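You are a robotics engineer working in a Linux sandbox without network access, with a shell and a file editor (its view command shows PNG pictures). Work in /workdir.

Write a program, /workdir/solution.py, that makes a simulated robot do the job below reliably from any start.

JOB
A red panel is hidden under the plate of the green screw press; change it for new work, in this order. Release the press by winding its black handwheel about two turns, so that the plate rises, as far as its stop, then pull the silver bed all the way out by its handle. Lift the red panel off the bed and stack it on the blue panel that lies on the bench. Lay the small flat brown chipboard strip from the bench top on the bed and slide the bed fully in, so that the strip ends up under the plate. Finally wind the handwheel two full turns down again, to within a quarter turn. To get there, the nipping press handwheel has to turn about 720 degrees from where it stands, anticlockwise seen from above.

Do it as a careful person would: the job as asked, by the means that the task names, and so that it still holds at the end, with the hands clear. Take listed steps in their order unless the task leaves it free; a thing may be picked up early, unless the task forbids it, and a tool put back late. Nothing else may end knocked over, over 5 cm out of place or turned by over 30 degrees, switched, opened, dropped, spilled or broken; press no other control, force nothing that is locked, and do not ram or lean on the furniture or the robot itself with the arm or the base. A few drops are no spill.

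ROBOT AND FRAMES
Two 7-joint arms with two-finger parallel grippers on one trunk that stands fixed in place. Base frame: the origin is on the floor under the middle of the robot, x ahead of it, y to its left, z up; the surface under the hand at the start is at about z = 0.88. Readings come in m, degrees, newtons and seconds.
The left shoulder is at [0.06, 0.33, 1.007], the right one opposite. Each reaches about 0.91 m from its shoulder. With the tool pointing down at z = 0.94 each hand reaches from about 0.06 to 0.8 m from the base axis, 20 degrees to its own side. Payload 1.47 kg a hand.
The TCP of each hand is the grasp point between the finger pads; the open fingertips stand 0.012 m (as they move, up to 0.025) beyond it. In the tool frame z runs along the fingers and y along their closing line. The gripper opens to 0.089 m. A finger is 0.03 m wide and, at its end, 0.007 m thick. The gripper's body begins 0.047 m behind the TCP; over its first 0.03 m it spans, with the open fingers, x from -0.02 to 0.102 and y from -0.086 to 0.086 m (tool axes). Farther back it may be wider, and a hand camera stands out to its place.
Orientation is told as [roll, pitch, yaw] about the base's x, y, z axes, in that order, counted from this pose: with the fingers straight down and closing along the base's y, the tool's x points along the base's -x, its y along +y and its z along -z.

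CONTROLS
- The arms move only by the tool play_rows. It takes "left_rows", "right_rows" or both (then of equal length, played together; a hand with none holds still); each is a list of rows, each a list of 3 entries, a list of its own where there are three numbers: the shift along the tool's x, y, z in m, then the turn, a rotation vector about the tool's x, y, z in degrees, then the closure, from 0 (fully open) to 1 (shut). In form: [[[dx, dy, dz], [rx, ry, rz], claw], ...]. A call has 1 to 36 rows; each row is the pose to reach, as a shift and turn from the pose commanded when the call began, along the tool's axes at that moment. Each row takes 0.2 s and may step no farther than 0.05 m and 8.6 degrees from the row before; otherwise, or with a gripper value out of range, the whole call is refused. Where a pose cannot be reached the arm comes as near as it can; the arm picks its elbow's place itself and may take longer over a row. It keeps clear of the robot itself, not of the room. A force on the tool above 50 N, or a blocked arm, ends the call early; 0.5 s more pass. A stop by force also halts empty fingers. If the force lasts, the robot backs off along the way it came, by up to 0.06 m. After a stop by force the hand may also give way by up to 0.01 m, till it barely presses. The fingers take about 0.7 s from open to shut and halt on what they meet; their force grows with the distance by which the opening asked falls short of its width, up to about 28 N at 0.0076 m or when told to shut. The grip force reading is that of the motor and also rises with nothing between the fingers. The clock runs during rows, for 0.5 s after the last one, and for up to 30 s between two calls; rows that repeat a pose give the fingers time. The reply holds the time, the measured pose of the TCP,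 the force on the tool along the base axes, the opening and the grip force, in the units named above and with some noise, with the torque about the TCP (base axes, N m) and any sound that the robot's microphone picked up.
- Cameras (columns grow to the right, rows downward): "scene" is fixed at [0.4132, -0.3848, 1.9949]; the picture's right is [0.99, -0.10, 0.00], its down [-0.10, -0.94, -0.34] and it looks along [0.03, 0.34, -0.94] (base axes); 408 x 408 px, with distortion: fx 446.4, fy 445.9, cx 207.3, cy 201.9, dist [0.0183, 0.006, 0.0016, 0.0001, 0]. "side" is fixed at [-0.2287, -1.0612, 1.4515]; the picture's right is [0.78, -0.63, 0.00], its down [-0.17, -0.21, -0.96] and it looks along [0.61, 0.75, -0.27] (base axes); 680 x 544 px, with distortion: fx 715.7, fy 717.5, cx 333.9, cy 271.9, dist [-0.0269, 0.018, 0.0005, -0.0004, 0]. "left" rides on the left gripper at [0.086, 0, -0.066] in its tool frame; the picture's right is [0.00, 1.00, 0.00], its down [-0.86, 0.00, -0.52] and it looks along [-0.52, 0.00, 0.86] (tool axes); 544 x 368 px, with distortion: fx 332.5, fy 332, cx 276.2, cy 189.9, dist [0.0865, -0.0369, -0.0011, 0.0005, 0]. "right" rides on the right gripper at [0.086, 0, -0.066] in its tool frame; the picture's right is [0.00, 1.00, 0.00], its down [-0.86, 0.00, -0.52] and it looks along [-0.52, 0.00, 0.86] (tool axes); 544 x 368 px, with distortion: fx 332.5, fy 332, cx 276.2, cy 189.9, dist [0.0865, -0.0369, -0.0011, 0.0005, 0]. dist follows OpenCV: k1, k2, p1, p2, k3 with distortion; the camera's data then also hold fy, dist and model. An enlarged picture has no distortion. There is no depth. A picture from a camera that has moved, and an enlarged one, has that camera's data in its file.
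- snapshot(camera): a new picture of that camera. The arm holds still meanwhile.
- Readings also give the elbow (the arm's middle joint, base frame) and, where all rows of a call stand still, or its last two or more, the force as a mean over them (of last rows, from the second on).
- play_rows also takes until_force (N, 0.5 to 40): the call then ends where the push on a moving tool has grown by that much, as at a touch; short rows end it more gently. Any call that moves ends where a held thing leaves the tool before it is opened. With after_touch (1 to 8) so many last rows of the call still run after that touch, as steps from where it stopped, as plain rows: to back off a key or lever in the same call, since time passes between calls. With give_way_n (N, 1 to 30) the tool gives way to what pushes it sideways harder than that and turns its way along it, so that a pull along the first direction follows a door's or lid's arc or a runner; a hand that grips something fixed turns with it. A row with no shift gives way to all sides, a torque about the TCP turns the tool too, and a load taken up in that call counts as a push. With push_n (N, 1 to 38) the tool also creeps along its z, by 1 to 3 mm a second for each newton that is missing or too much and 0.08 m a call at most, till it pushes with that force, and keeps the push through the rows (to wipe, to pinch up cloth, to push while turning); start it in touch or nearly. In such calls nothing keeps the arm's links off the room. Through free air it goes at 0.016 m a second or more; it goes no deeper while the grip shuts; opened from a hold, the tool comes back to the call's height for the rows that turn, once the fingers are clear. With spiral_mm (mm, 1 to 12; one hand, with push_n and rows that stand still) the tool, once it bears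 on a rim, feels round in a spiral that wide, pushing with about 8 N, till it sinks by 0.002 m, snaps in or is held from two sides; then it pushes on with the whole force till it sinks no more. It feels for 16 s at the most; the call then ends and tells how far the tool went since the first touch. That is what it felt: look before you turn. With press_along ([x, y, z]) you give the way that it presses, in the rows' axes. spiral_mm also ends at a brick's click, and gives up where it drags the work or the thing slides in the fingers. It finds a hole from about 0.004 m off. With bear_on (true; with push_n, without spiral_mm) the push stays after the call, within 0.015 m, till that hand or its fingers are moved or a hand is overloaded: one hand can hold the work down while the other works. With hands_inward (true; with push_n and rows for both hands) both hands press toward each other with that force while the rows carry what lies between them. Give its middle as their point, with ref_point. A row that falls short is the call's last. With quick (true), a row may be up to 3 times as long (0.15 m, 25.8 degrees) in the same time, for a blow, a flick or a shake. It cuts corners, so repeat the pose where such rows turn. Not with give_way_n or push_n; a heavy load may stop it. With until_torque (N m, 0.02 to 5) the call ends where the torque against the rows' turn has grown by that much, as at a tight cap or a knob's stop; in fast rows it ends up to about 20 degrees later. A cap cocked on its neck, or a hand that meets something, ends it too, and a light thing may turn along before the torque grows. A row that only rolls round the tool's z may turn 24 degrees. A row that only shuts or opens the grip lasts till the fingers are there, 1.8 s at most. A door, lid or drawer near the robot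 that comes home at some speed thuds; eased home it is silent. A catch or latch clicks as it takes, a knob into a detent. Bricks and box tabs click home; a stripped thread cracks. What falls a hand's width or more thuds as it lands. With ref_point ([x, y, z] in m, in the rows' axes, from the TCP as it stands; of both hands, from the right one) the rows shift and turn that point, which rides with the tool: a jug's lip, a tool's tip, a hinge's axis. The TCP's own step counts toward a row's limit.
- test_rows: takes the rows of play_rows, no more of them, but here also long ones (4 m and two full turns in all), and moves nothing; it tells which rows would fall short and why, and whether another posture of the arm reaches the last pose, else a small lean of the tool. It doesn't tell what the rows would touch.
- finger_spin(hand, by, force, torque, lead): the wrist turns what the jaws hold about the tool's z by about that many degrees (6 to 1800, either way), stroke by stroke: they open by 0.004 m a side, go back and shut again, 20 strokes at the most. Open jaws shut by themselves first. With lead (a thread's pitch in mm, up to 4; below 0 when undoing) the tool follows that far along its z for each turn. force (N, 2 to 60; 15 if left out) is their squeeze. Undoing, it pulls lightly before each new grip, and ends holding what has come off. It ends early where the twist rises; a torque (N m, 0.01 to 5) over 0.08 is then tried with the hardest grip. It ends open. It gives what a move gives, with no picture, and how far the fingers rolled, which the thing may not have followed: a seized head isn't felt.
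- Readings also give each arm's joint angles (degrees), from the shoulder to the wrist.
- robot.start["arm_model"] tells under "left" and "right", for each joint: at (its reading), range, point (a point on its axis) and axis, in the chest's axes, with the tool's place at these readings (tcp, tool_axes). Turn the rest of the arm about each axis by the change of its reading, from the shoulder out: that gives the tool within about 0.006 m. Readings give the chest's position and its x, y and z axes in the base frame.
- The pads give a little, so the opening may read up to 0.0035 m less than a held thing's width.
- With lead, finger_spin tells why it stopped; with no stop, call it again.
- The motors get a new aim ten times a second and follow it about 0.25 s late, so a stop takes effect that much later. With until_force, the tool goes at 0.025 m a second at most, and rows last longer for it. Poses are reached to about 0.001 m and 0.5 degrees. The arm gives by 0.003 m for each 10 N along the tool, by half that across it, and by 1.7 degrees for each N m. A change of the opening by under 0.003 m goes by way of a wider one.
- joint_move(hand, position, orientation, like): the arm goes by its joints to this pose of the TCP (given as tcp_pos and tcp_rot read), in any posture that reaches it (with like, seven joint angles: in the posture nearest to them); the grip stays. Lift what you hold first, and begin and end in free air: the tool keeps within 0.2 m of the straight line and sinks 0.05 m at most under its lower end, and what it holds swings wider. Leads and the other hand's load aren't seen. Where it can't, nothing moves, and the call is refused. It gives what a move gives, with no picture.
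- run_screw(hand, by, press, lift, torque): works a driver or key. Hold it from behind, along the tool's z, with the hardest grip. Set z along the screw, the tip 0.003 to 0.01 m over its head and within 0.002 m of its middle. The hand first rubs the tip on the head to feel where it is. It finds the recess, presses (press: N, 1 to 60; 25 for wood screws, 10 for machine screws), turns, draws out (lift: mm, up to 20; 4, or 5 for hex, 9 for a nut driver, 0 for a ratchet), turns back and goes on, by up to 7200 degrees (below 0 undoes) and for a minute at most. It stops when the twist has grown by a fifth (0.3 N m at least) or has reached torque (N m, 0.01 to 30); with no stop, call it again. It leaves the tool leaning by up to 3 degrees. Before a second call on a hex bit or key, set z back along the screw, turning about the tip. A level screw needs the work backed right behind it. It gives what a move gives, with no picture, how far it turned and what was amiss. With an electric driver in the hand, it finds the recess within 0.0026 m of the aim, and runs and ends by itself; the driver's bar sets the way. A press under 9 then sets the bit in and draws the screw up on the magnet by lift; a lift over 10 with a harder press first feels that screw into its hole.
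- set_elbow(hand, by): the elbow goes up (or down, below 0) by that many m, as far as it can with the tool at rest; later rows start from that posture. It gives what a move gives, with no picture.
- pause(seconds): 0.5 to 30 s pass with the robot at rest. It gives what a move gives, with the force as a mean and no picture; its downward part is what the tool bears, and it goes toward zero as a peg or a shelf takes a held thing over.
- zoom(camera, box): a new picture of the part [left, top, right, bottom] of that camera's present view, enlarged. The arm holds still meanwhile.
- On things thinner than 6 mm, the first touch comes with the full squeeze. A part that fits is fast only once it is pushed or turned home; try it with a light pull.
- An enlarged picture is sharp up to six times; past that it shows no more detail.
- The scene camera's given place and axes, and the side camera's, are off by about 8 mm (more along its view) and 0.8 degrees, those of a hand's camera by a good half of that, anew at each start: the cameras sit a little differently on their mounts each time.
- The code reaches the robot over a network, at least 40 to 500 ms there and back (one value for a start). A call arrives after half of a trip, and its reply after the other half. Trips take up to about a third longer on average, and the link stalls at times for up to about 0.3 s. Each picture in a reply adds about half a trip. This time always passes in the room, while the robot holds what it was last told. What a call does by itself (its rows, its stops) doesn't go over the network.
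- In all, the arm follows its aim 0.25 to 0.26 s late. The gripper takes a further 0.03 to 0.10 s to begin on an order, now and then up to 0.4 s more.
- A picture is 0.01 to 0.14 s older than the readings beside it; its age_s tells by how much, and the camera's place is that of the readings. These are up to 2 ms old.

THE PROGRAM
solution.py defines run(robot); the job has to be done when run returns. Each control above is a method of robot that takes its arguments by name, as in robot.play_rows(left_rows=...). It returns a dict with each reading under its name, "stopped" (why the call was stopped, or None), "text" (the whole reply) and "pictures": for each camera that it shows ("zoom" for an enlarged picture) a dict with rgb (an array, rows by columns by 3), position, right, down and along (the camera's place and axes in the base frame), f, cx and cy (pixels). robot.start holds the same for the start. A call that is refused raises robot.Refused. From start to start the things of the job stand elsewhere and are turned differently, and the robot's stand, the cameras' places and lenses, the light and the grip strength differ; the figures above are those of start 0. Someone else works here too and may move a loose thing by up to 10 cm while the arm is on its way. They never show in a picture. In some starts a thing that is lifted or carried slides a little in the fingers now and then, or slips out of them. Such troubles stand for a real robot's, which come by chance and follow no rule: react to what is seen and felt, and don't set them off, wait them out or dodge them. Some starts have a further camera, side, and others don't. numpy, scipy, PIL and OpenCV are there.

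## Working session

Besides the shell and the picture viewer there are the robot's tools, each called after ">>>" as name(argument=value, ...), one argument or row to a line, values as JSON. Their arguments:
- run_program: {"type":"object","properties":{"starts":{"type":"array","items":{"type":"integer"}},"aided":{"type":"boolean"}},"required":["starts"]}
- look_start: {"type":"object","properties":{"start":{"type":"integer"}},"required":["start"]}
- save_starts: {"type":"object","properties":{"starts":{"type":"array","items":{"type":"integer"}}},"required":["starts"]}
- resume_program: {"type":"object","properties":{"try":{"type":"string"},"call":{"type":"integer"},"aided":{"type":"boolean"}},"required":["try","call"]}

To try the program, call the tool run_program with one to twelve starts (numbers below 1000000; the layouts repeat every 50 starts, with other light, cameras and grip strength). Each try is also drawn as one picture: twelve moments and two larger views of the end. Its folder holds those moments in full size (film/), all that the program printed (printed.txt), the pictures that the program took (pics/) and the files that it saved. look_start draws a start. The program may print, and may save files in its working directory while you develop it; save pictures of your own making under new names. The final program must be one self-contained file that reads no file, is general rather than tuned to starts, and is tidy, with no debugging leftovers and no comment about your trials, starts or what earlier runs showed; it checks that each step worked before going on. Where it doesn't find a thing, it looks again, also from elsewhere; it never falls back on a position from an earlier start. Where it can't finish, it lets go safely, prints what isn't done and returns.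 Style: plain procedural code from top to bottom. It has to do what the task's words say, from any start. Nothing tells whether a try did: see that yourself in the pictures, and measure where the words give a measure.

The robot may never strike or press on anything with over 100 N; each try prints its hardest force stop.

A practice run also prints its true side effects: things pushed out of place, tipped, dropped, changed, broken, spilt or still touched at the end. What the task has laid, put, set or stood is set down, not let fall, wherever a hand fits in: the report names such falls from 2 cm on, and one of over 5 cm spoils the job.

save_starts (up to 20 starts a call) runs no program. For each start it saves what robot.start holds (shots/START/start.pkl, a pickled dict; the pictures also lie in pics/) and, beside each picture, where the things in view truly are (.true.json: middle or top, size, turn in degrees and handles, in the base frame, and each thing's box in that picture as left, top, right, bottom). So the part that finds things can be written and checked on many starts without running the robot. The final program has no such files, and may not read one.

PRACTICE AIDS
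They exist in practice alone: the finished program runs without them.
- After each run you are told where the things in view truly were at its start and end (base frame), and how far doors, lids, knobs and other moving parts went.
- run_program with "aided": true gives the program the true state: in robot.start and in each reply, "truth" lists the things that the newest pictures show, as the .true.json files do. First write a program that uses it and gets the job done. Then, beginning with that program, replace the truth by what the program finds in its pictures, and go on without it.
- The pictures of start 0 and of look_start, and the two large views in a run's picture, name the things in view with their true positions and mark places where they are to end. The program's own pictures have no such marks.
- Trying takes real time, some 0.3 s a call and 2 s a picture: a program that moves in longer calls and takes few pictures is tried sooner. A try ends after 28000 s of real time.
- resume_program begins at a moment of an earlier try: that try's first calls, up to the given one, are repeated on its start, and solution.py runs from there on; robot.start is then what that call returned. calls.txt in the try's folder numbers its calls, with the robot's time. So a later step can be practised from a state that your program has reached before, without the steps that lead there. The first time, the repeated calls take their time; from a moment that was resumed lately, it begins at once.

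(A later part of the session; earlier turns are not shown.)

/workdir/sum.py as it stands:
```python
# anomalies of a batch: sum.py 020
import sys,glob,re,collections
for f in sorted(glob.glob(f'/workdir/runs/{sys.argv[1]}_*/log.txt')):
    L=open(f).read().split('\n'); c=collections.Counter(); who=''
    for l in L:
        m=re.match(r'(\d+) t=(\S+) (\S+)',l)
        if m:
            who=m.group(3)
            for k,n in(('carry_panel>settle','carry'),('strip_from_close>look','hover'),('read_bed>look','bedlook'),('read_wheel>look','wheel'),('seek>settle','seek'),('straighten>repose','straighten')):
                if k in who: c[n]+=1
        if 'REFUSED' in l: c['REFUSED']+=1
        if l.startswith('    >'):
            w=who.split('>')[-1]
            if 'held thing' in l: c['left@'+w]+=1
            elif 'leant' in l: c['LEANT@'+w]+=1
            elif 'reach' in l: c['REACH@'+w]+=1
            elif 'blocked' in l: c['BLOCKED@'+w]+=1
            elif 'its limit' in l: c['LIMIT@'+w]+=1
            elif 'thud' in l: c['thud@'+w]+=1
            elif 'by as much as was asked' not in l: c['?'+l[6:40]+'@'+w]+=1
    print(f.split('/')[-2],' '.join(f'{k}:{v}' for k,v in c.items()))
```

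>>> run_program(
  starts=[129,208,219,211,200,213,222,212,215,218,226,225],
  aided=true,
)

```text
start 129: the program ran to its end; ended at 525 s after 220 calls; force stops 0; side effects: none; picture: runs/035_start129/film.png
truly, at the start (base frame, m): nipping press handwheel middle [0.733, -0.03, 1.146], turned to 719.6 degrees (shut 0.0, open 1080.0); nipping press bed middle [0.707, -0.03, 0.917], slid to 0.0 (shut 0.0, open 0.15); paper-faced lid panel middle [0.352, -0.28, 0.885], turned 77.0 degrees; chipboard offcut middle [0.297, 0.347, 0.882], turned 133.0 degrees
truly, at the end (base frame, m): nipping press handwheel middle [0.733, -0.031, 1.146], turned to 717.0 degrees (shut 0.0, open 1080.0); nipping press bed middle [0.707, -0.03, 0.917], slid to -0.0 (shut 0.0, open 0.15); paper-faced lid panel middle [0.353, -0.28, 0.895], turned -104.0 degrees; paper-faced lid panel middle [0.352, -0.28, 0.885], turned 77.0 degrees; chipboard offcut middle [0.746, -0.029, 0.925], turned 180.0 degrees; foil press switch middle [0.683, 0.335, 1.108], turned to -8.0 degrees (shut -8.0, open 8.0); foil press dial middle [0.678, 0.412, 1.108], turned to -60.0 degrees (shut -60.0, open 60.0); foil press lever middle [0.78, 0.283, 1.26], turned to -0.0 degrees (shut 0.0, open 60.0); paper-faced lid panel middle [0.574, 0.19, 0.885], turned 0.0 degrees; hot foil head middle [0.745, 0.374, 1.008], slid to -0.0 (shut 0.0, open 0.04); sanding block middle [0.62, -0.47, 0.895], turned 0.0 degrees; foil press bed middle [0.707, 0.38, 0.917], slid to 0.0 (shut 0.0, open 0.15); paste brush middle [0.68, -0.385, 0.888], turned 0.0 degrees
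truly, parts that move: nipping press handwheel turns from 0 (shut) to 1080 (open) degrees: 719.6 at the start, 0 to 719.6 on the way, 717 at the end; nipping press bed slides from 0 (shut) to 150 (open) mm: 0 at the start, 0 to 150 on the way, -0 at the end; foil press switch turns from -8 (shut) to 8 (open) degrees: -8 at the start, -8 to -8 on the way, -8 at the end; foil press dial turns from -60 (shut) to 60 (open) degrees: -60 at the start, -60 to -60 on the way, -60 at the end; foil press lever turns from 0 (shut) to 60 (open) degrees: -0 at the start, -0 to -0 on the way, -0 at the end; hot foil head slides from 0 (shut) to 40 (open) mm: -0 at the start, -0 to -0 on the way, -0 at the end; foil press bed slides from 0 (shut) to 150 (open) mm: 0 at the start, 0 to 0 on the way, 0 at the end; nipping press platen slides from 0 (shut) to 27 (open) mm: 18 at the start, 0 to 18 on the way, 17.9 at the end
The job is done.

start 208: the program ran to its end; ended at 610 s after 237 calls; force stops 0; side effects: none; picture: runs/035_start208/film.png
truly, at the start (base frame, m): nipping press handwheel middle [0.733, 0.02, 1.146], turned to 719.6 degrees (shut 0.0, open 1080.0); nipping press bed middle [0.707, 0.02, 0.917], slid to 0.0 (shut 0.0, open 0.15); paper-faced lid panel middle [0.407, -0.358, 0.885], turned 136.0 degrees; chipboard offcut middle [0.567, 0.075, 0.882], turned 24.0 degrees
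truly, at the end (base frame, m): nipping press handwheel middle [0.733, 0.02, 1.146], turned to 718.8 degrees (shut 0.0, open 1080.0); nipping press bed middle [0.707, 0.02, 0.917], slid to -0.0 (shut 0.0, open 0.15); paper-faced lid panel middle [0.408, -0.357, 0.895], turned -44.0 degrees; paper-faced lid panel middle [0.407, -0.358, 0.885], turned 136.0 degrees; chipboard offcut middle [0.75, 0.02, 0.925], turned 0.0 degrees; foil press switch middle [0.683, 0.385, 1.108], turned to -8.0 degrees (shut -8.0, open 8.0); sanding block middle [0.62, -0.42, 0.895], turned 0.0 degrees; paste brush middle [0.68, -0.335, 0.888], turned 0.0 degrees; paper-faced lid panel middle [0.679, 0.24, 0.885], turned 0.0 degrees; empty tape core middle [0.595, -0.53, 0.889], turned -90.0 degrees; foil press bed middle [0.707, 0.43, 0.917], slid to 0.0 (shut 0.0, open 0.15)
truly, parts that move: nipping press handwheel turns from 0 (shut) to 1080 (open) degrees: 719.6 at the start, -0 to 719.6 on the way, 718.8 at the end; nipping press bed slides from 0 (shut) to 150 (open) mm: 0 at the start, 0 to 150 on the way, -0 at the end; foil press switch turns from -8 (shut) to 8 (open) degrees: -8 at the start, -8 to -8 on the way, -8 at the end; foil press dial turns from -60 (shut) to 60 (open) degrees: -60 at the start, -60 to -60 on the way, -60 at the end; hot foil head slides from 0 (shut) to 40 (open) mm: -0 at the start, -0 to -0 on the way, -0 at the end; foil press bed slides from 0 (shut) to 150 (open) mm: 0 at the start, 0 to 0 on the way, 0 at the end; nipping press platen slides from 0 (shut) to 27 (open) mm: 18 at the start, 0 to 18 on the way, 18 at the end; foil press lever turns from 0 (shut) to 60 (open) degrees: -0 at the start, -0 to -0 on the way, -0 at the end
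The job is done.

start 219: the program ran to its end; ended at 653 s after 261 calls; force stops 0; side effects: none; picture: runs/035_start219/film.png
truly, at the start (base frame, m): nipping press handwheel middle [0.733, -0.03, 1.146], turned to 719.6 degrees (shut 0.0, open 1080.0); nipping press bed middle [0.707, -0.03, 0.917], slid to 0.0 (shut 0.0, open 0.15); paper-faced lid panel middle [0.335, -0.088, 0.885], turned -163.0 degrees; chipboard offcut middle [0.569, 0.207, 0.882], turned 18.0 degrees
truly, at the end (base frame, m): nipping press handwheel middle [0.733, -0.03, 1.146], turned to 718.5 degrees (shut 0.0, open 1080.0); nipping press bed middle [0.707, -0.03, 0.917], slid to -0.0 (shut 0.0, open 0.15); paper-faced lid panel middle [0.333, -0.087, 0.895], turned -162.0 degrees; paper-faced lid panel middle [0.335, -0.088, 0.885], turned -163.0 degrees; chipboard offcut middle [0.748, -0.03, 0.925], turned 0.0 degrees; foil press switch middle [0.683, 0.335, 1.108], turned to -8.0 degrees (shut -8.0, open 8.0); foil press dial middle [0.678, 0.412, 1.108], turned to -60.0 degrees (shut -60.0, open 60.0); foil press lever middle [0.78, 0.283, 1.26], turned to -0.0 degrees (shut 0.0, open 60.0); hot foil head middle [0.745, 0.374, 1.008], slid to -0.0 (shut 0.0, open 0.04); sanding block middle [0.62, -0.47, 0.895], turned 0.0 degrees; foil press bed middle [0.707, 0.38, 0.917], slid to 0.0 (shut 0.0, open 0.15); paste brush middle [0.68, -0.385, 0.888], turned 0.0 degrees
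truly, parts that move: nipping press handwheel turns from 0 (shut) to 1080 (open) degrees: 719.6 at the start, -0 to 719.6 on the way, 718.5 at the end; nipping press bed slides from 0 (shut) to 150 (open) mm: 0 at the start, 0 to 150 on the way, -0 at the end; foil press switch turns from -8 (shut) to 8 (open) degrees: -8 at the start, -8 to -8 on the way, -8 at the end; foil press dial turns from -60 (shut) to 60 (open) degrees: -60 at the start, -60 to -60 on the way, -60 at the end; foil press lever turns from 0 (shut) to 60 (open) degrees: -0 at the start, -0 to -0 on the way, -0 at the end; hot foil head slides from 0 (shut) to 40 (open) mm: -0 at the start, -0 to -0 on the way, -0 at the end; foil press bed slides from 0 (shut) to 150 (open) mm: 0 at the start, 0 to 0 on the way, 0 at the end; nipping press platen slides from 0 (shut) to 27 (open) mm: 18 at the start, 0 to 18 on the way, 18 at the end
The job is done.

start 211: the program ran to its end; ended at 585 s after 272 calls; force stops 0; side effects: none; picture: runs/035_start211/film.png
truly, at the start (base frame, m): nipping press handwheel middle [0.783, 0.02, 1.146], turned to 719.6 degrees (shut 0.0, open 1080.0); nipping press bed middle [0.757, 0.02, 0.917], slid to 0.0 (shut 0.0, open 0.15); paper-faced lid panel middle [0.795, 0.02, 0.927], turned -90.0 degrees; paper-faced lid panel middle [0.535, -0.241, 0.885], turned -90.0 degrees; chipboard offcut middle [0.456, 0.075, 0.882], turned 25.0 degrees
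truly, at the end (base frame, m): nipping press handwheel middle [0.783, 0.019, 1.146], turned to 714.0 degrees (shut 0.0, open 1080.0); nipping press bed middle [0.757, 0.02, 0.917], slid to -0.0 (shut 0.0, open 0.15); paper-faced lid panel middle [0.535, -0.241, 0.895], turned -90.0 degrees; paper-faced lid panel middle [0.535, -0.241, 0.885], turned -90.0 degrees; chipboard offcut middle [0.797, 0.022, 0.925], turned 0.0 degrees; foil press switch middle [0.733, 0.385, 1.108], turned to -8.0 degrees (shut -8.0, open 8.0); foil press dial middle [0.728, 0.462, 1.108], turned to -60.0 degrees (shut -60.0, open 60.0); paper-faced lid panel middle [0.638, 0.24, 0.885], turned 0.0 degrees; foil press lever middle [0.83, 0.333, 1.26], turned to -0.0 degrees (shut 0.0, open 60.0); sanding block middle [0.67, -0.42, 0.895], turned 0.0 degrees; hot foil head middle [0.795, 0.424, 1.008], slid to -0.0 (shut 0.0, open 0.04)
truly, parts that move: nipping press handwheel turns from 0 (shut) to 1080 (open) degrees: 719.6 at the start, -0 to 719.6 on the way, 714 at the end; nipping press bed slides from 0 (shut) to 150 (open) mm: 0 at the start, 0 to 150 on the way, -0 at the end; foil press switch turns from -8 (shut) to 8 (open) degrees: -8 at the start, -8 to -8 on the way, -8 at the end; foil press dial turns from -60 (shut) to 60 (open) degrees: -60 at the start, -60 to -60 on the way, -60 at the end; foil press lever turns from 0 (shut) to 60 (open) degrees: -0 at the start, -0 to -0 on the way, -0 at the end; hot foil head slides from 0 (shut) to 40 (open) mm: -0 at the start, -0 to -0 on the way, -0 at the end; panels drawer slides from 0 (shut) to 340 (open) mm: 0 at the start, 0 to 0 on the way, 0 at the end; nipping press platen slides from 0 (shut) to 27 (open) mm: 18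 at the start, 0 to 18 on the way, 17.8 at the end
The job is done.

start 200: the program ran to its end; ended at 689 s after 256 calls; force stops 0; side effects: none; picture: runs/035_start200/film.png
truly, at the start (base frame, m): nipping press handwheel middle [0.783, 0.02, 1.146], turned to 719.6 degrees (shut 0.0, open 1080.0); nipping press bed middle [0.757, 0.02, 0.917], slid to 0.0 (shut 0.0, open 0.15); paper-faced lid panel middle [0.795, 0.02, 0.927], turned -90.0 degrees; paper-faced lid panel middle [0.372, -0.268, 0.885], turned -29.0 degrees; chipboard offcut middle [0.561, 0.107, 0.882], turned 32.0 degrees
truly, at the end (base frame, m): nipping press handwheel middle [0.783, 0.019, 1.146], turned to 714.8 degrees (shut 0.0, open 1080.0); nipping press bed middle [0.757, 0.02, 0.917], slid to -0.0 (shut 0.0, open 0.15); paper-faced lid panel middle [0.373, -0.27, 0.895], turned 150.0 degrees; paper-faced lid panel middle [0.372, -0.268, 0.885], turned -29.0 degrees; chipboard offcut middle [0.798, 0.02, 0.925], turned 0.0 degrees; foil press switch middle [0.733, 0.385, 1.108], turned to -8.0 degrees (shut -8.0, open 8.0); foil press dial middle [0.728, 0.462, 1.108], turned to -60.0 degrees (shut -60.0, open 60.0); foil press lever middle [0.83, 0.333, 1.26], turned to -0.0 degrees (shut 0.0, open 60.0); sanding block middle [0.67, -0.42, 0.895], turned 0.0 degrees; hot foil head middle [0.795, 0.424, 1.008], slid to -0.0 (shut 0.0, open 0.04)
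truly, parts that move: nipping press handwheel turns from 0 (shut) to 1080 (open) degrees: 719.6 at the start, -0 to 719.6 on the way, 714.8 at the end; nipping press bed slides from 0 (shut) to 150 (open) mm: 0 at the start, 0 to 150 on the way, -0 at the end; foil press switch turns from -8 (shut) to 8 (open) degrees: -8 at the start, -8 to -8 on the way, -8 at the end; foil press dial turns from -60 (shut) to 60 (open) degrees: -60 at the start, -60 to -60 on the way, -60 at the end; foil press lever turns from 0 (shut) to 60 (open) degrees: -0 at the start, -0 to -0 on the way, -0 at the end; hot foil head slides from 0 (shut) to 40 (open) mm: -0 at the start, -0 to -0 on the way, -0 at the end; panels drawer slides from 0 (shut) to 340 (open) mm: 0 at the start, 0 to 0 on the way, 0 at the end; nipping press platen slides from 0 (shut) to 27 (open) mm: 18 at the start, 0 to 18 on the way, 17.9 at the end
The job is done.

start 213: the program ran to its end; ended at 742 s after 272 calls; force stops 0; side effects: none; picture: runs/035_start213/film.png
truly, at the start (base frame, m): nipping press handwheel middle [0.783, 0.02, 1.146], turned to 719.6 degrees (shut 0.0, open 1080.0); nipping press bed middle [0.757, 0.02, 0.917], slid to 0.0 (shut 0.0, open 0.15); paper-faced lid panel middle [0.509, 0.046, 0.885], turned 75.0 degrees; chipboard offcut middle [0.404, 0.377, 0.882], turned -136.0 degrees
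truly, at the end (base frame, m): nipping press handwheel middle [0.783, 0.02, 1.146], turned to 721.1 degrees (shut 0.0, open 1080.0); nipping press bed middle [0.757, 0.02, 0.917], slid to -0.0 (shut 0.0, open 0.15); paper-faced lid panel middle [0.509, 0.046, 0.895], turned -105.0 degrees; paper-faced lid panel middle [0.509, 0.046, 0.885], turned 75.0 degrees; chipboard offcut middle [0.795, 0.019, 0.925], turned 180.0 degrees; foil press switch middle [0.733, 0.385, 1.108], turned to -8.0 degrees (shut -8.0, open 8.0); foil press dial middle [0.728, 0.462, 1.108], turned to -60.0 degrees (shut -60.0, open 60.0); foil press lever middle [0.83, 0.333, 1.26], turned to -0.0 degrees (shut 0.0, open 60.0); sanding block middle [0.67, -0.42, 0.895], turned 0.0 degrees; hot foil head middle [0.795, 0.424, 1.008], slid to -0.0 (shut 0.0, open 0.04)
truly, parts that move: nipping press handwheel turns from 0 (shut) to 1080 (open) degrees: 719.6 at the start, -0 to 721.1 on the way, 721.1 at the end; nipping press bed slides from 0 (shut) to 150 (open) mm: 0 at the start, 0 to 150 on the way, -0 at the end; foil press switch turns from -8 (shut) to 8 (open) degrees: -8 at the start, -8 to -8 on the way, -8 at the end; foil press dial turns from -60 (shut) to 60 (open) degrees: -60 at the start, -60 to -60 on the way, -60 at the end; foil press lever turns from 0 (shut) to 60 (open) degrees: -0 at the start, -0 to -0 on the way, -0 at the end; hot foil head slides from 0 (shut) to 40 (open) mm: -0 at the start, -0 to -0 on the way, -0 at the end; panels drawer slides from 0 (shut) to 340 (open) mm: 0 at the start, 0 to 0 on the way, 0 at the end; nipping press platen slides from 0 (shut) to 27 (open) mm: 18 at the start, 0 to 18 on the way, 18 at the end
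The job is done.

start 222: the program ran to its end; ended at 555 s after 227 calls; force stops 0; side effects: none; picture: runs/035_start222/film.png
truly, at the start (base frame, m): nipping press handwheel middle [0.733, -0.03, 1.146], turned to 719.6 degrees (shut 0.0, open 1080.0); nipping press bed middle [0.707, -0.03, 0.917], slid to 0.0 (shut 0.0, open 0.15); paper-faced lid panel middle [0.745, -0.03, 0.927], turned -90.0 degrees; paper-faced lid panel middle [0.495, -0.194, 0.885], turned 154.0 degrees; chipboard offcut middle [0.36, 0.053, 0.882], turned -180.0 degrees
truly, at the end (base frame, m): nipping press handwheel middle [0.733, -0.03, 1.146], turned to 718.9 degrees (shut 0.0, open 1080.0); nipping press bed middle [0.707, -0.03, 0.917], slid to -0.0 (shut 0.0, open 0.15); paper-faced lid panel middle [0.497, -0.194, 0.895], turned 154.0 degrees; paper-faced lid panel middle [0.495, -0.194, 0.885], turned 154.0 degrees; chipboard offcut middle [0.747, -0.03, 0.925], turned 180.0 degrees; foil press switch middle [0.683, 0.335, 1.108], turned to -8.0 degrees (shut -8.0, open 8.0); foil press dial middle [0.678, 0.412, 1.108], turned to -60.0 degrees (shut -60.0, open 60.0); foil press lever middle [0.78, 0.283, 1.26], turned to -0.0 degrees (shut 0.0, open 60.0); paper-faced lid panel middle [0.572, 0.19, 0.885], turned 0.0 degrees; hot foil head middle [0.745, 0.374, 1.008], slid to -0.0 (shut 0.0, open 0.04); sanding block middle [0.62, -0.47, 0.895], turned 0.0 degrees; foil press bed middle [0.707, 0.38, 0.917], slid to 0.0 (shut 0.0, open 0.15); paste brush middle [0.68, -0.385, 0.888], turned 0.0 degrees
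truly, parts that move: nipping press handwheel turns from 0 (shut) to 1080 (open) degrees: 719.6 at the start, 0 to 719.6 on the way, 718.9 at the end; nipping press bed slides from 0 (shut) to 150 (open) mm: 0 at the start, 0 to 150 on the way, -0 at the end; foil press switch turns from -8 (shut) to 8 (open) degrees: -8 at the start, -8 to -8 on the way, -8 at the end; foil press dial turns from -60 (shut) to 60 (open) degrees: -60 at the start, -60 to -60 on the way, -60 at the end; foil press lever turns from 0 (shut) to 60 (open) degrees: -0 at the start, -0 to -0 on the way, -0 at the end; hot foil head slides from 0 (shut) to 40 (open) mm: -0 at the start, -0 to -0 on the way, -0 at the end; foil press bed slides from 0 (shut) to 150 (open) mm: 0 at the start, 0 to 0 on the way, 0 at the end; nipping press platen slides from 0 (shut) to 27 (open) mm: 18 at the start, 0 to 18 on the way, 18 at the end
The job is done.

start 212: the program ran to its end; ended at 557 s after 236 calls; force stops 0; side effects: none; picture: runs/035_start212/film.png
truly, at the start (base frame, m): nipping press handwheel middle [0.733, -0.03, 1.146], turned to 719.6 degrees (shut 0.0, open 1080.0); nipping press bed middle [0.707, -0.03, 0.917], slid to 0.0 (shut 0.0, open 0.15); paper-faced lid panel middle [0.318, -0.435, 0.885], turned 1.0 degrees; chipboard offcut middle [0.433, 0.28, 0.882], turned -68.0 degrees
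truly, at the end (base frame, m): nipping press handwheel middle [0.733, -0.03, 1.146], turned to 718.7 degrees (shut 0.0, open 1080.0); nipping press bed middle [0.707, -0.03, 0.917], slid to -0.0 (shut 0.0, open 0.15); paper-faced lid panel middle [0.32, -0.438, 0.895], turned 2.0 degrees; paper-faced lid panel middle [0.318, -0.435, 0.885], turned 1.0 degrees; chipboard offcut middle [0.748, -0.029, 0.925], turned 0.0 degrees; foil press switch middle [0.683, 0.335, 1.108], turned to -8.0 degrees (shut -8.0, open 8.0); foil press dial middle [0.678, 0.412, 1.108], turned to -60.0 degrees (shut -60.0, open 60.0); foil press lever middle [0.78, 0.283, 1.26], turned to -0.0 degrees (shut 0.0, open 60.0); paper-faced lid panel middle [0.571, 0.19, 0.885], turned 0.0 degrees; hot foil head middle [0.745, 0.374, 1.008], slid to -0.0 (shut 0.0, open 0.04); sanding block middle [0.62, -0.47, 0.895], turned 0.0 degrees; foil press bed middle [0.707, 0.38, 0.917], slid to 0.0 (shut 0.0, open 0.15); paste brush middle [0.68, -0.385, 0.888], turned 0.0 degrees
truly, parts that move: nipping press handwheel turns from 0 (shut) to 1080 (open) degrees: 719.6 at the start, -0 to 719.6 on the way, 718.7 at the end; nipping press bed slides from 0 (shut) to 150 (open) mm: 0 at the start, 0 to 150 on the way, -0 at the end; foil press switch turns from -8 (shut) to 8 (open) degrees: -8 at the start, -8 to -8 on the way, -8 at the end; foil press dial turns from -60 (shut) to 60 (open) degrees: -60 at the start, -60 to -60 on the way, -60 at the end; foil press lever turns from 0 (shut) to 60 (open) degrees: -0 at the start, -0 to -0 on the way, -0 at the end; hot foil head slides from 0 (shut) to 40 (open) mm: -0 at the start, -0 to -0 on the way, -0 at the end; foil press bed slides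 from 0 (shut) to 150 (open) mm: 0 at the start, 0 to 0 on the way, 0 at the end; nipping press platen slides from 0 (shut) to 27 (open) mm: 18 at the start, 0 to 18 on the way, 18 at the end
The job is done.

start 215: the program ran to its end; ended at 665 s after 243 calls; force stops 0; side effects: none; picture: runs/035_start215/film.png
truly, at the start (base frame, m): nipping press handwheel middle [0.733, 0.02, 1.146], turned to 719.6 degrees (shut 0.0, open 1080.0); nipping press bed middle [0.707, 0.02, 0.917], slid to 0.0 (shut 0.0, open 0.15); paper-faced lid panel middle [0.745, 0.02, 0.927], turned -90.0 degrees; paper-faced lid panel middle [0.364, 0.078, 0.885], turned 8.0 degrees; chipboard offcut middle [0.39, 0.179, 0.882], turned 88.0 degrees
truly, at the end (base frame, m): nipping press handwheel middle [0.733, 0.02, 1.146], turned to 719.6 degrees (shut 0.0, open 1080.0); nipping press bed middle [0.707, 0.02, 0.917], slid to -0.0 (shut 0.0, open 0.15); paper-faced lid panel middle [0.366, 0.078, 0.895], turned 8.0 degrees; paper-faced lid panel middle [0.364, 0.078, 0.885], turned 8.0 degrees; chipboard offcut middle [0.745, 0.02, 0.925], turned 0.0 degrees; foil press switch middle [0.683, 0.385, 1.108], turned to -8.0 degrees (shut -8.0, open 8.0); foil press dial middle [0.678, 0.462, 1.108], turned to -60.0 degrees (shut -60.0, open 60.0); foil press lever middle [0.78, 0.333, 1.26], turned to -0.0 degrees (shut 0.0, open 60.0); paper-faced lid panel middle [0.607, 0.24, 0.885], turned 0.0 degrees; sanding block middle [0.62, -0.42, 0.895], turned 0.0 degrees; hot foil head middle [0.745, 0.424, 1.008], slid to -0.0 (shut 0.0, open 0.04); paste brush middle [0.68, -0.335, 0.888], turned 0.0 degrees; foil press bed middle [0.707, 0.43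, 0.917], slid to 0.0 (shut 0.0, open 0.15); empty tape core middle [0.595, -0.53, 0.889], turned -90.0 degrees
truly, parts that move: nipping press handwheel turns from 0 (shut) to 1080 (open) degrees: 719.6 at the start, -0 to 719.6 on the way, 719.6 at the end; nipping press bed slides from 0 (shut) to 150 (open) mm: 0 at the start, 0 to 150 on the way, -0 at the end; foil press switch turns from -8 (shut) to 8 (open) degrees: -8 at the start, -8 to -8 on the way, -8 at the end; foil press dial turns from -60 (shut) to 60 (open) degrees: -60 at the start, -60 to -60 on the way, -60 at the end; foil press lever turns from 0 (shut) to 60 (open) degrees: -0 at the start, -0 to -0 on the way, -0 at the end; hot foil head slides from 0 (shut) to 40 (open) mm: -0 at the start, -0 to -0 on the way, -0 at the end; foil press bed slides from 0 (shut) to 150 (open) mm: 0 at the start, 0 to 0 on the way, 0 at the end; nipping press platen slides from 0 (shut) to 27 (open) mm: 18 at the start, 0 to 18 on the way, 18 at the end
The job is done.

start 218: the program ran to its end; ended at 646 s after 251 calls; force stops 0; side effects: none; picture: runs/035_start218/film.png
truly, at the start (base frame, m): nipping press handwheel middle [0.783, 0.07, 1.146], turned to 719.6 degrees (shut 0.0, open 1080.0); nipping press bed middle [0.757, 0.07, 0.917], slid to 0.0 (shut 0.0, open 0.15); paper-faced lid panel middle [0.795, 0.07, 0.927], turned -90.0 degrees; paper-faced lid panel middle [0.488, 0.047, 0.885], turned 176.0 degrees; chipboard offcut middle [0.426, 0.408, 0.882], turned 10.0 degrees; nipping press bed plate top [0.795, 0.07, 0.922], turned -90.0 degrees
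truly, at the end (base frame, m): nipping press handwheel middle [0.783, 0.07, 1.146], turned to 719.5 degrees (shut 0.0, open 1080.0); nipping press bed middle [0.757, 0.07, 0.917], slid to -0.0 (shut 0.0, open 0.15); paper-faced lid panel middle [0.49, 0.046, 0.895], turned -4.0 degrees; paper-faced lid panel middle [0.488, 0.047, 0.885], turned 176.0 degrees; chipboard offcut middle [0.797, 0.069, 0.925], turned 1.0 degrees; foil press switch middle [0.733, 0.435, 1.108], turned to -8.0 degrees (shut -8.0, open 8.0); foil press dial middle [0.728, 0.512, 1.108], turned to -60.0 degrees (shut -60.0, open 60.0); sanding block middle [0.67, -0.37, 0.895], turned 0.0 degrees; foil press lever middle [0.83, 0.383, 1.26], turned to -0.0 degrees (shut 0.0, open 60.0); empty tape core middle [0.645, -0.48, 0.889], turned -90.0 degrees
truly, parts that move: nipping press handwheel turns from 0 (shut) to 1080 (open) degrees: 719.6 at the start, -0 to 719.6 on the way, 719.5 at the end; nipping press bed slides from 0 (shut) to 150 (open) mm: 0 at the start, 0 to 150 on the way, -0 at the end; foil press switch turns from -8 (shut) to 8 (open) degrees: -8 at the start, -8 to -8 on the way, -8 at the end; foil press dial turns from -60 (shut) to 60 (open) degrees: -60 at the start, -60 to -60 on the way, -60 at the end; foil press lever turns from 0 (shut) to 60 (open) degrees: -0 at the start, -0 to -0 on the way, -0 at the end; panels drawer slides from 0 (shut) to 340 (open) mm: 0 at the start, 0 to 0 on the way, 0 at the end; nipping press platen slides from 0 (shut) to 27 (open) mm: 18 at the start, 0 to 18 on the way, 18 at the end; tape drawer slides from 0 (shut) to 340 (open) mm: 0 at the start, 0 to 0 on the way, 0 at the end
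The job is done.

start 226: the program ran to its end; ended at 587 s after 250 calls; force stops 0; side effects: none; picture: runs/035_start226/film.png
truly, at the start (base frame, m): nipping press handwheel middle [0.733, 0.02, 1.146], turned to 719.6 degrees (shut 0.0, open 1080.0); nipping press bed middle [0.707, 0.02, 0.917], slid to 0.0 (shut 0.0, open 0.15); paper-faced lid panel middle [0.745, 0.02, 0.927], turned -90.0 degrees; paper-faced lid panel middle [0.476, 0.03, 0.885], turned 161.0 degrees; chipboard offcut middle [0.423, 0.383, 0.882], turned -2.0 degrees; nipping press bed plate top [0.745, 0.02, 0.922], turned -90.0 degrees
truly, at the end (base frame, m): nipping press handwheel middle [0.733, 0.019, 1.146], turned to 716.6 degrees (shut 0.0, open 1080.0); nipping press bed middle [0.707, 0.02, 0.917], slid to -0.0 (shut 0.0, open 0.15); paper-faced lid panel middle [0.477, 0.033, 0.895], turned -19.0 degrees; paper-faced lid panel middle [0.476, 0.03, 0.885], turned 161.0 degrees; chipboard offcut middle [0.744, 0.022, 0.925], turned 0.0 degrees; foil press switch middle [0.683, 0.385, 1.108], turned to -8.0 degrees (shut -8.0, open 8.0); foil press dial middle [0.678, 0.462, 1.108], turned to -60.0 degrees (shut -60.0, open 60.0); foil press lever middle [0.78, 0.333, 1.26], turned to -0.0 degrees (shut 0.0, open 60.0); paper-faced lid panel middle [0.595, 0.24, 0.885], turned 0.0 degrees; sanding block middle [0.62, -0.42, 0.895], turned 0.0 degrees; hot foil head middle [0.745, 0.424, 1.008], slid to -0.0 (shut 0.0, open 0.04); paste brush middle [0.68, -0.335, 0.888], turned 0.0 degrees; empty tape core middle [0.595, -0.53, 0.889], turned -90.0 degrees; foil press bed middle [0.707, 0.43, 0.917], slid to 0.0 (shut 0.0, open 0.15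)
truly, parts that move: nipping press handwheel turns from 0 (shut) to 1080 (open) degrees: 719.6 at the start, -0 to 719.6 on the way, 716.6 at the end; nipping press bed slides from 0 (shut) to 150 (open) mm: 0 at the start, 0 to 150 on the way, -0 at the end; foil press switch turns from -8 (shut) to 8 (open) degrees: -8 at the start, -8 to -8 on the way, -8 at the end; foil press dial turns from -60 (shut) to 60 (open) degrees: -60 at the start, -60 to -60 on the way, -60 at the end; foil press lever turns from 0 (shut) to 60 (open) degrees: -0 at the start, -0 to -0 on the way, -0 at the end; hot foil head slides from 0 (shut) to 40 (open) mm: -0 at the start, -0 to -0 on the way, -0 at the end; foil press bed slides from 0 (shut) to 150 (open) mm: 0 at the start, 0 to 0 on the way, 0 at the end; nipping press platen slides from 0 (shut) to 27 (open) mm: 18 at the start, 0 to 18 on the way, 17.9 at the end
The job is done.

start 225: the program ran to its end; ended at 614 s after 243 calls; force stops 0; side effects: none; picture: runs/035_start225/film.png
truly, at the start (base frame, m): nipping press handwheel middle [0.783, 0.02, 1.146], turned to 719.6 degrees (shut 0.0, open 1080.0); nipping press bed middle [0.757, 0.02, 0.917], slid to 0.0 (shut 0.0, open 0.15); paper-faced lid panel middle [0.795, 0.02, 0.927], turned -90.0 degrees; paper-faced lid panel middle [0.549, -0.171, 0.885], turned -173.0 degrees; chipboard offcut middle [0.564, 0.288, 0.882], turned 67.0 degrees
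truly, at the end (base frame, m): nipping press handwheel middle [0.783, 0.02, 1.146], turned to 719.7 degrees (shut 0.0, open 1080.0); nipping press bed middle [0.757, 0.02, 0.917], slid to 0.0 (shut 0.0, open 0.15); paper-faced lid panel middle [0.55, -0.172, 0.895], turned -173.0 degrees; paper-faced lid panel middle [0.549, -0.171, 0.885], turned -173.0 degrees; chipboard offcut middle [0.796, 0.021, 0.925], turned 0.0 degrees; foil press switch middle [0.733, 0.385, 1.108], turned to -8.0 degrees (shut -8.0, open 8.0); foil press dial middle [0.728, 0.462, 1.108], turned to -60.0 degrees (shut -60.0, open 60.0); foil press lever middle [0.83, 0.333, 1.26], turned to -0.0 degrees (shut 0.0, open 60.0); sanding block middle [0.67, -0.42, 0.895], turned 0.0 degrees
truly, parts that move: nipping press handwheel turns from 0 (shut) to 1080 (open) degrees: 719.6 at the start, -0 to 719.7 on the way, 719.7 at the end; nipping press bed slides from 0 (shut) to 150 (open) mm: 0 at the start, 0 to 150 on the way, 0 at the end; foil press switch turns from -8 (shut) to 8 (open) degrees: -8 at the start, -8 to -8 on the way, -8 at the end; foil press dial turns from -60 (shut) to 60 (open) degrees: -60 at the start, -60 to -60 on the way, -60 at the end; foil press lever turns from 0 (shut) to 60 (open) degrees: -0 at the start, -0 to -0 on the way, -0 at the end; hot foil head slides from 0 (shut) to 40 (open) mm: -0 at the start, -0 to -0 on the way, -0 at the end; panels drawer slides from 0 (shut) to 340 (open) mm: 0 at the start, 0 to 0 on the way, 0 at the end; nipping press platen slides from 0 (shut) to 27 (open) mm: 18 at the start, 0 to 18 on the way, 18 at the end
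The job is done.
```

```bash
cd /workdir && python3 sum.py 035 | cut -c1-170; cp solution.py v/good_035.py
cat p[0-9]_*.py > solution.py && python3 -m py_compile solution.py && wc -l solution.py && awk 'length>120' solution.py; python3 -m pyflakes solution.py 2>&1 | head; grep -nE "open\(|pickle|truth|print\(|import " solution.py; python3 - <<'F'
import re,ast
s=open('/workdir/solution.py').read()
t=ast.parse(s)
names=[n.name for n in t.body if isinstance(n,ast.FunctionDef)]+[x.id for n in t.body if isinstance(n,ast.Assign) for x in ast.walk(n.targets[0]) if isinstance(x,ast.Name)]
print('unused:',[n for n in names if len(re.findall(r'\b'+n+r'\b',s))<2], 'dupes:',[n for n in set(names) if names.count(n)>1])
F
sed -n '/^def footing/,/^def strip_grip(/p;/^def pressing_pose/,/^def laying_hands/p;/^def lay_strip/,/^# ---/p' solution.py
```

```text
035_start129 straighten:3 wheel:31 left@wind:9 seek:8 bedlook:4 carry:1 hover:1
035_start200 straighten:1 wheel:29 left@wind:8 seek:11 hover:3 left@carry_strip:1 bedlook:4 carry:2
035_start208 straighten:3 wheel:27 left@wind:3 seek:11 hover:4 left@carry_strip:2 bedlook:4 carry:1
035_start211 straighten:1 wheel:38 left@wind:18 seek:9 hover:2 bedlook:4 carry:1
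035_start212 straighten:3 wheel:29 left@wind:8 seek:11 bedlook:4 carry:2 hover:1
035_start213 straighten:4 wheel:26 seek:16 bedlook:8 carry:2 hover:2 left@carry_strip:1 left@wind:3
035_start215 straighten:3 wheel:28 seek:10 bedlook:8 carry:2 hover:1 left@wind:3
035_start218 straighten:1 wheel:27 seek:14 bedlook:8 carry:2 hover:1 left@wind:2
035_start219 straighten:1 wheel:33 left@wind:14 seek:10 hover:2 bedlook:4 carry:2
035_start222 straighten:1 wheel:25 seek:10 bedlook:8 carry:2 hover:1 left@wind:1
035_start225 straighten:1 wheel:32 left@wind:12 seek:9 bedlook:4 carry:2 hover:1
035_start226 straighten:1 wheel:29 left@wind:7 seek:10 bedlook:8 carry:2 hover:1 thud@slide_bed:1
1533 solution.py
python3.13: No module named pyflakes
2:from itertools import islice, product
4:import cv2
5:import numpy as np
6:from scipy.ndimage import map_coordinates
7:from scipy.optimize import least_squares, linprog, minimize
8:from scipy.spatial.transform import Rotation
1526:            print("Setback while trying to %s: %s" % (steps[0][0], trouble))
1531:                print("The hands could not be drawn back: %s" % trouble)
1533:    print("Not done: " + "; ".join(name for name, _ in steps) if steps else "The job is done.")
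unused: [] dupes: []
def footing(pose, width):
    """How much bare wood there is round the fingertips of a hand in this pose, as far as it matters."""
    return min(round(known["bare_room"](hand_points(pose, width)[:9]).min(), 3), 0.012)


def strip_grips(strip, pulled, margin=0.003, spans=STRIP[1:2], hands=HANDS):
    """The ways to take the strip with the bed `pulled` out, with room for the hand, the most natural first."""
    for hand in sorted(hands, key=lambda hand: -SIDE[hand] * strip["middle"][1]):
        natural = -20 * SIDE[hand]
        for span in spans:
            yaw = natural + wrap(strip["yaw"] + (0 if span == STRIP[1] else 90) - natural, 180)
            slides = (0.0, 0.012, -0.012, 0.022, -0.022) if span == STRIP[1] else (0.0,)
            grips = [dict(hand=hand, span=span, slide=slide, yaw=way) for slide in slides
                     for way in (yaw, wrap(yaw + 180)) if abs(way) < 160]
            width = span + 2 * STRIP_CLEAR
            for grip in sorted(grips, key=lambda grip: -footing(strip_pose(strip["middle"], grip), width)):
                pose = strip_pose(strip["middle"], grip)
                if hand_room(pose, width, pulled, strip) > margin and at_ease({hand: pose}):
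                    yield grip


def strip_grip(strip, pulled, **options):
def pressing_pose(strip, ways):
    """Where a fingertip best presses on the strip, and in which of these ways: with room, and over bare wood."""
    def merit(option):
        pose = fingertip_pose(option[0], *option[1])
        return (min(hand_room(pose, 0.0, known["pulled"], strip), 0.012) + footing(pose, 0.0) / 2
                - 0.1 * np.linalg.norm(option[0] - strip["middle"]))

    spots = [strip["middle"] + along * heading(strip["yaw"]) + across * heading(strip["yaw"] + 90)
             for along in np.linspace(-0.028, 0.028, 9) for across in (-0.01, -0.005, 0.0, 0.005, 0.01)]
    spot, way = max(product(spots, ways), key=merit)
    return fingertip_pose(spot, *way), way


def draw_out_strip(strip, tried=0):
    """Slide the strip under a fingertip out of a corner, or off an edge, where the fingers cannot get round it.

    Where that has been `tried` before, it is drawn another way.
    """
    hand, inward = HANDS[int(strip["middle"][1] < 0)], known["press"][2]
    ways = [(yaw, 0) for yaw in range(-90, 91, 15)] + [(inward - 90 * SIDE[hand], lean) for lean in (20, 35)]
    pose, way = pressing_pose(strip, ways)
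    edge = edge_points(strip)

    def frees(shift):
        return strip_grip(dict(strip, middle=strip["middle"] + shift), known["pulled"], margin=0.008) and all(
            panel_room(edge + part * shift) > min(panel_room(edge), 0) and
            hand_room(shifted(pose, part * shift), 0.0, known["pulled"], strip) > 0.003 for part in (0.3, 0.6, 1.0))

    shifts = [length * heading(inward + aside) for length in (0.04, 0.07, 0.1)
              for aside in (180, 120, 240, 150, 210, 90, 270)]
    shifts.sort(key=lambda shift: known["bare_room"](edge + shift).min() < 0.015)
    shifts = list(islice(filter(frees, shifts), tried + 1))
    if not shifts:
        raise Trouble("the fingers cannot get at the strip")
    hover(hand, pose, 0.0)
    strip = strip_from_close(hand, strip) or strip
    if touch_down(hand, pressing_pose(strip, [way])[0]) < PANEL[2] + 0.004:
        pressed = shifted(known["aim"][hand], -0.002 * UP)
        play({hand: [pressed] * 3 + [shifted(pressed, shifts[-1])]}, step=0.005)
    draw_back(hand, 0.0)


def wipe_strip_down(strip):
    """If the strip may be leaning on a panel, wipe it off the edge with a fingertip that skims over the panel."""
    hand, edge = HANDS[int(strip["middle"][1] < 0)], edge_points(strip)

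    def room(shift):
        return np.minimum(known["bare_room"](edge + shift), 0.03)

    away = max(range(0, 360, 15), key=lambda way: np.mean(room(0.02 * heading(way)) - room(-0.02 * heading(way))))
    depth = edge @ heading(away)
    behind = edge[depth < depth.min() + 0.01].mean(0) - 0.03 * heading(away)
    pose = fingertip_pose(np.r_[behind[:2], known["bench"] + PANEL[2] + 0.005], wrap(away + 90, 180), 0)
    blocked = press_room(hand_points(pose, 0.0), known["pulled"]) < 0.005
    if room(0).min() > 0.01 or blocked or not at_ease({hand: pose}):
        return False
    hover(hand, pose, 0.0)
    touch_down(hand, pose)
    skimming = shifted(known["aim"][hand], 0.002 * UP)
    play({hand: [skimming] * 2 + [shifted(skimming, 0.07 * heading(away))]}, step=0.005, until_force=5)
    draw_back(hand, 0.0)
    return True


def laying_hands():
def lay_strip():
    """Lay the strip on the middle of the bed, where the plate will be over it.

    A strip that the fingers do not get may lean on something: it is wiped down, the bed is slid away, it is drawn out.
    """
    strip, misses = None, 0
    for _ in range(14):
        if known["pulled"] < BED_TRAVEL - 0.005:
            slide_bed(BED_TRAVEL)
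        place = on_press(-known["pulled"], 0, BED_HEIGHT + STRIP[2])
        before, strip = strip, seek("strip")["strip"]
        if strip and on_bed(strip) and np.linalg.norm(strip["middle"] - place) < 0.028:
            return
        misses = misses + 1 if before and strip and np.linalg.norm(strip["middle"] - before["middle"]) < 0.012 else 0
        grip = strip and strip_grip(strip, known["pulled"], hands=laying_hands())
        if misses % 3 == 1 and wipe_strip_down(strip):
            continue
        if misses > 2:
            draw_out_strip(strip, misses - 3)
        elif grip and misses < 2:
            carry_strip(strip, grip, place)
        elif strip and (on_bed(strip) or (misses < 2 and strip_grip(strip, known["pulled"], spans=STRIP[1::-1]))):
            move_strip_aside(strip)
        else:
            slide_bed(0.015)
            clear_strip()
    raise Trouble("the strip does not come to lie on the bed")


# ---------------------------------------------------------------- the job
```

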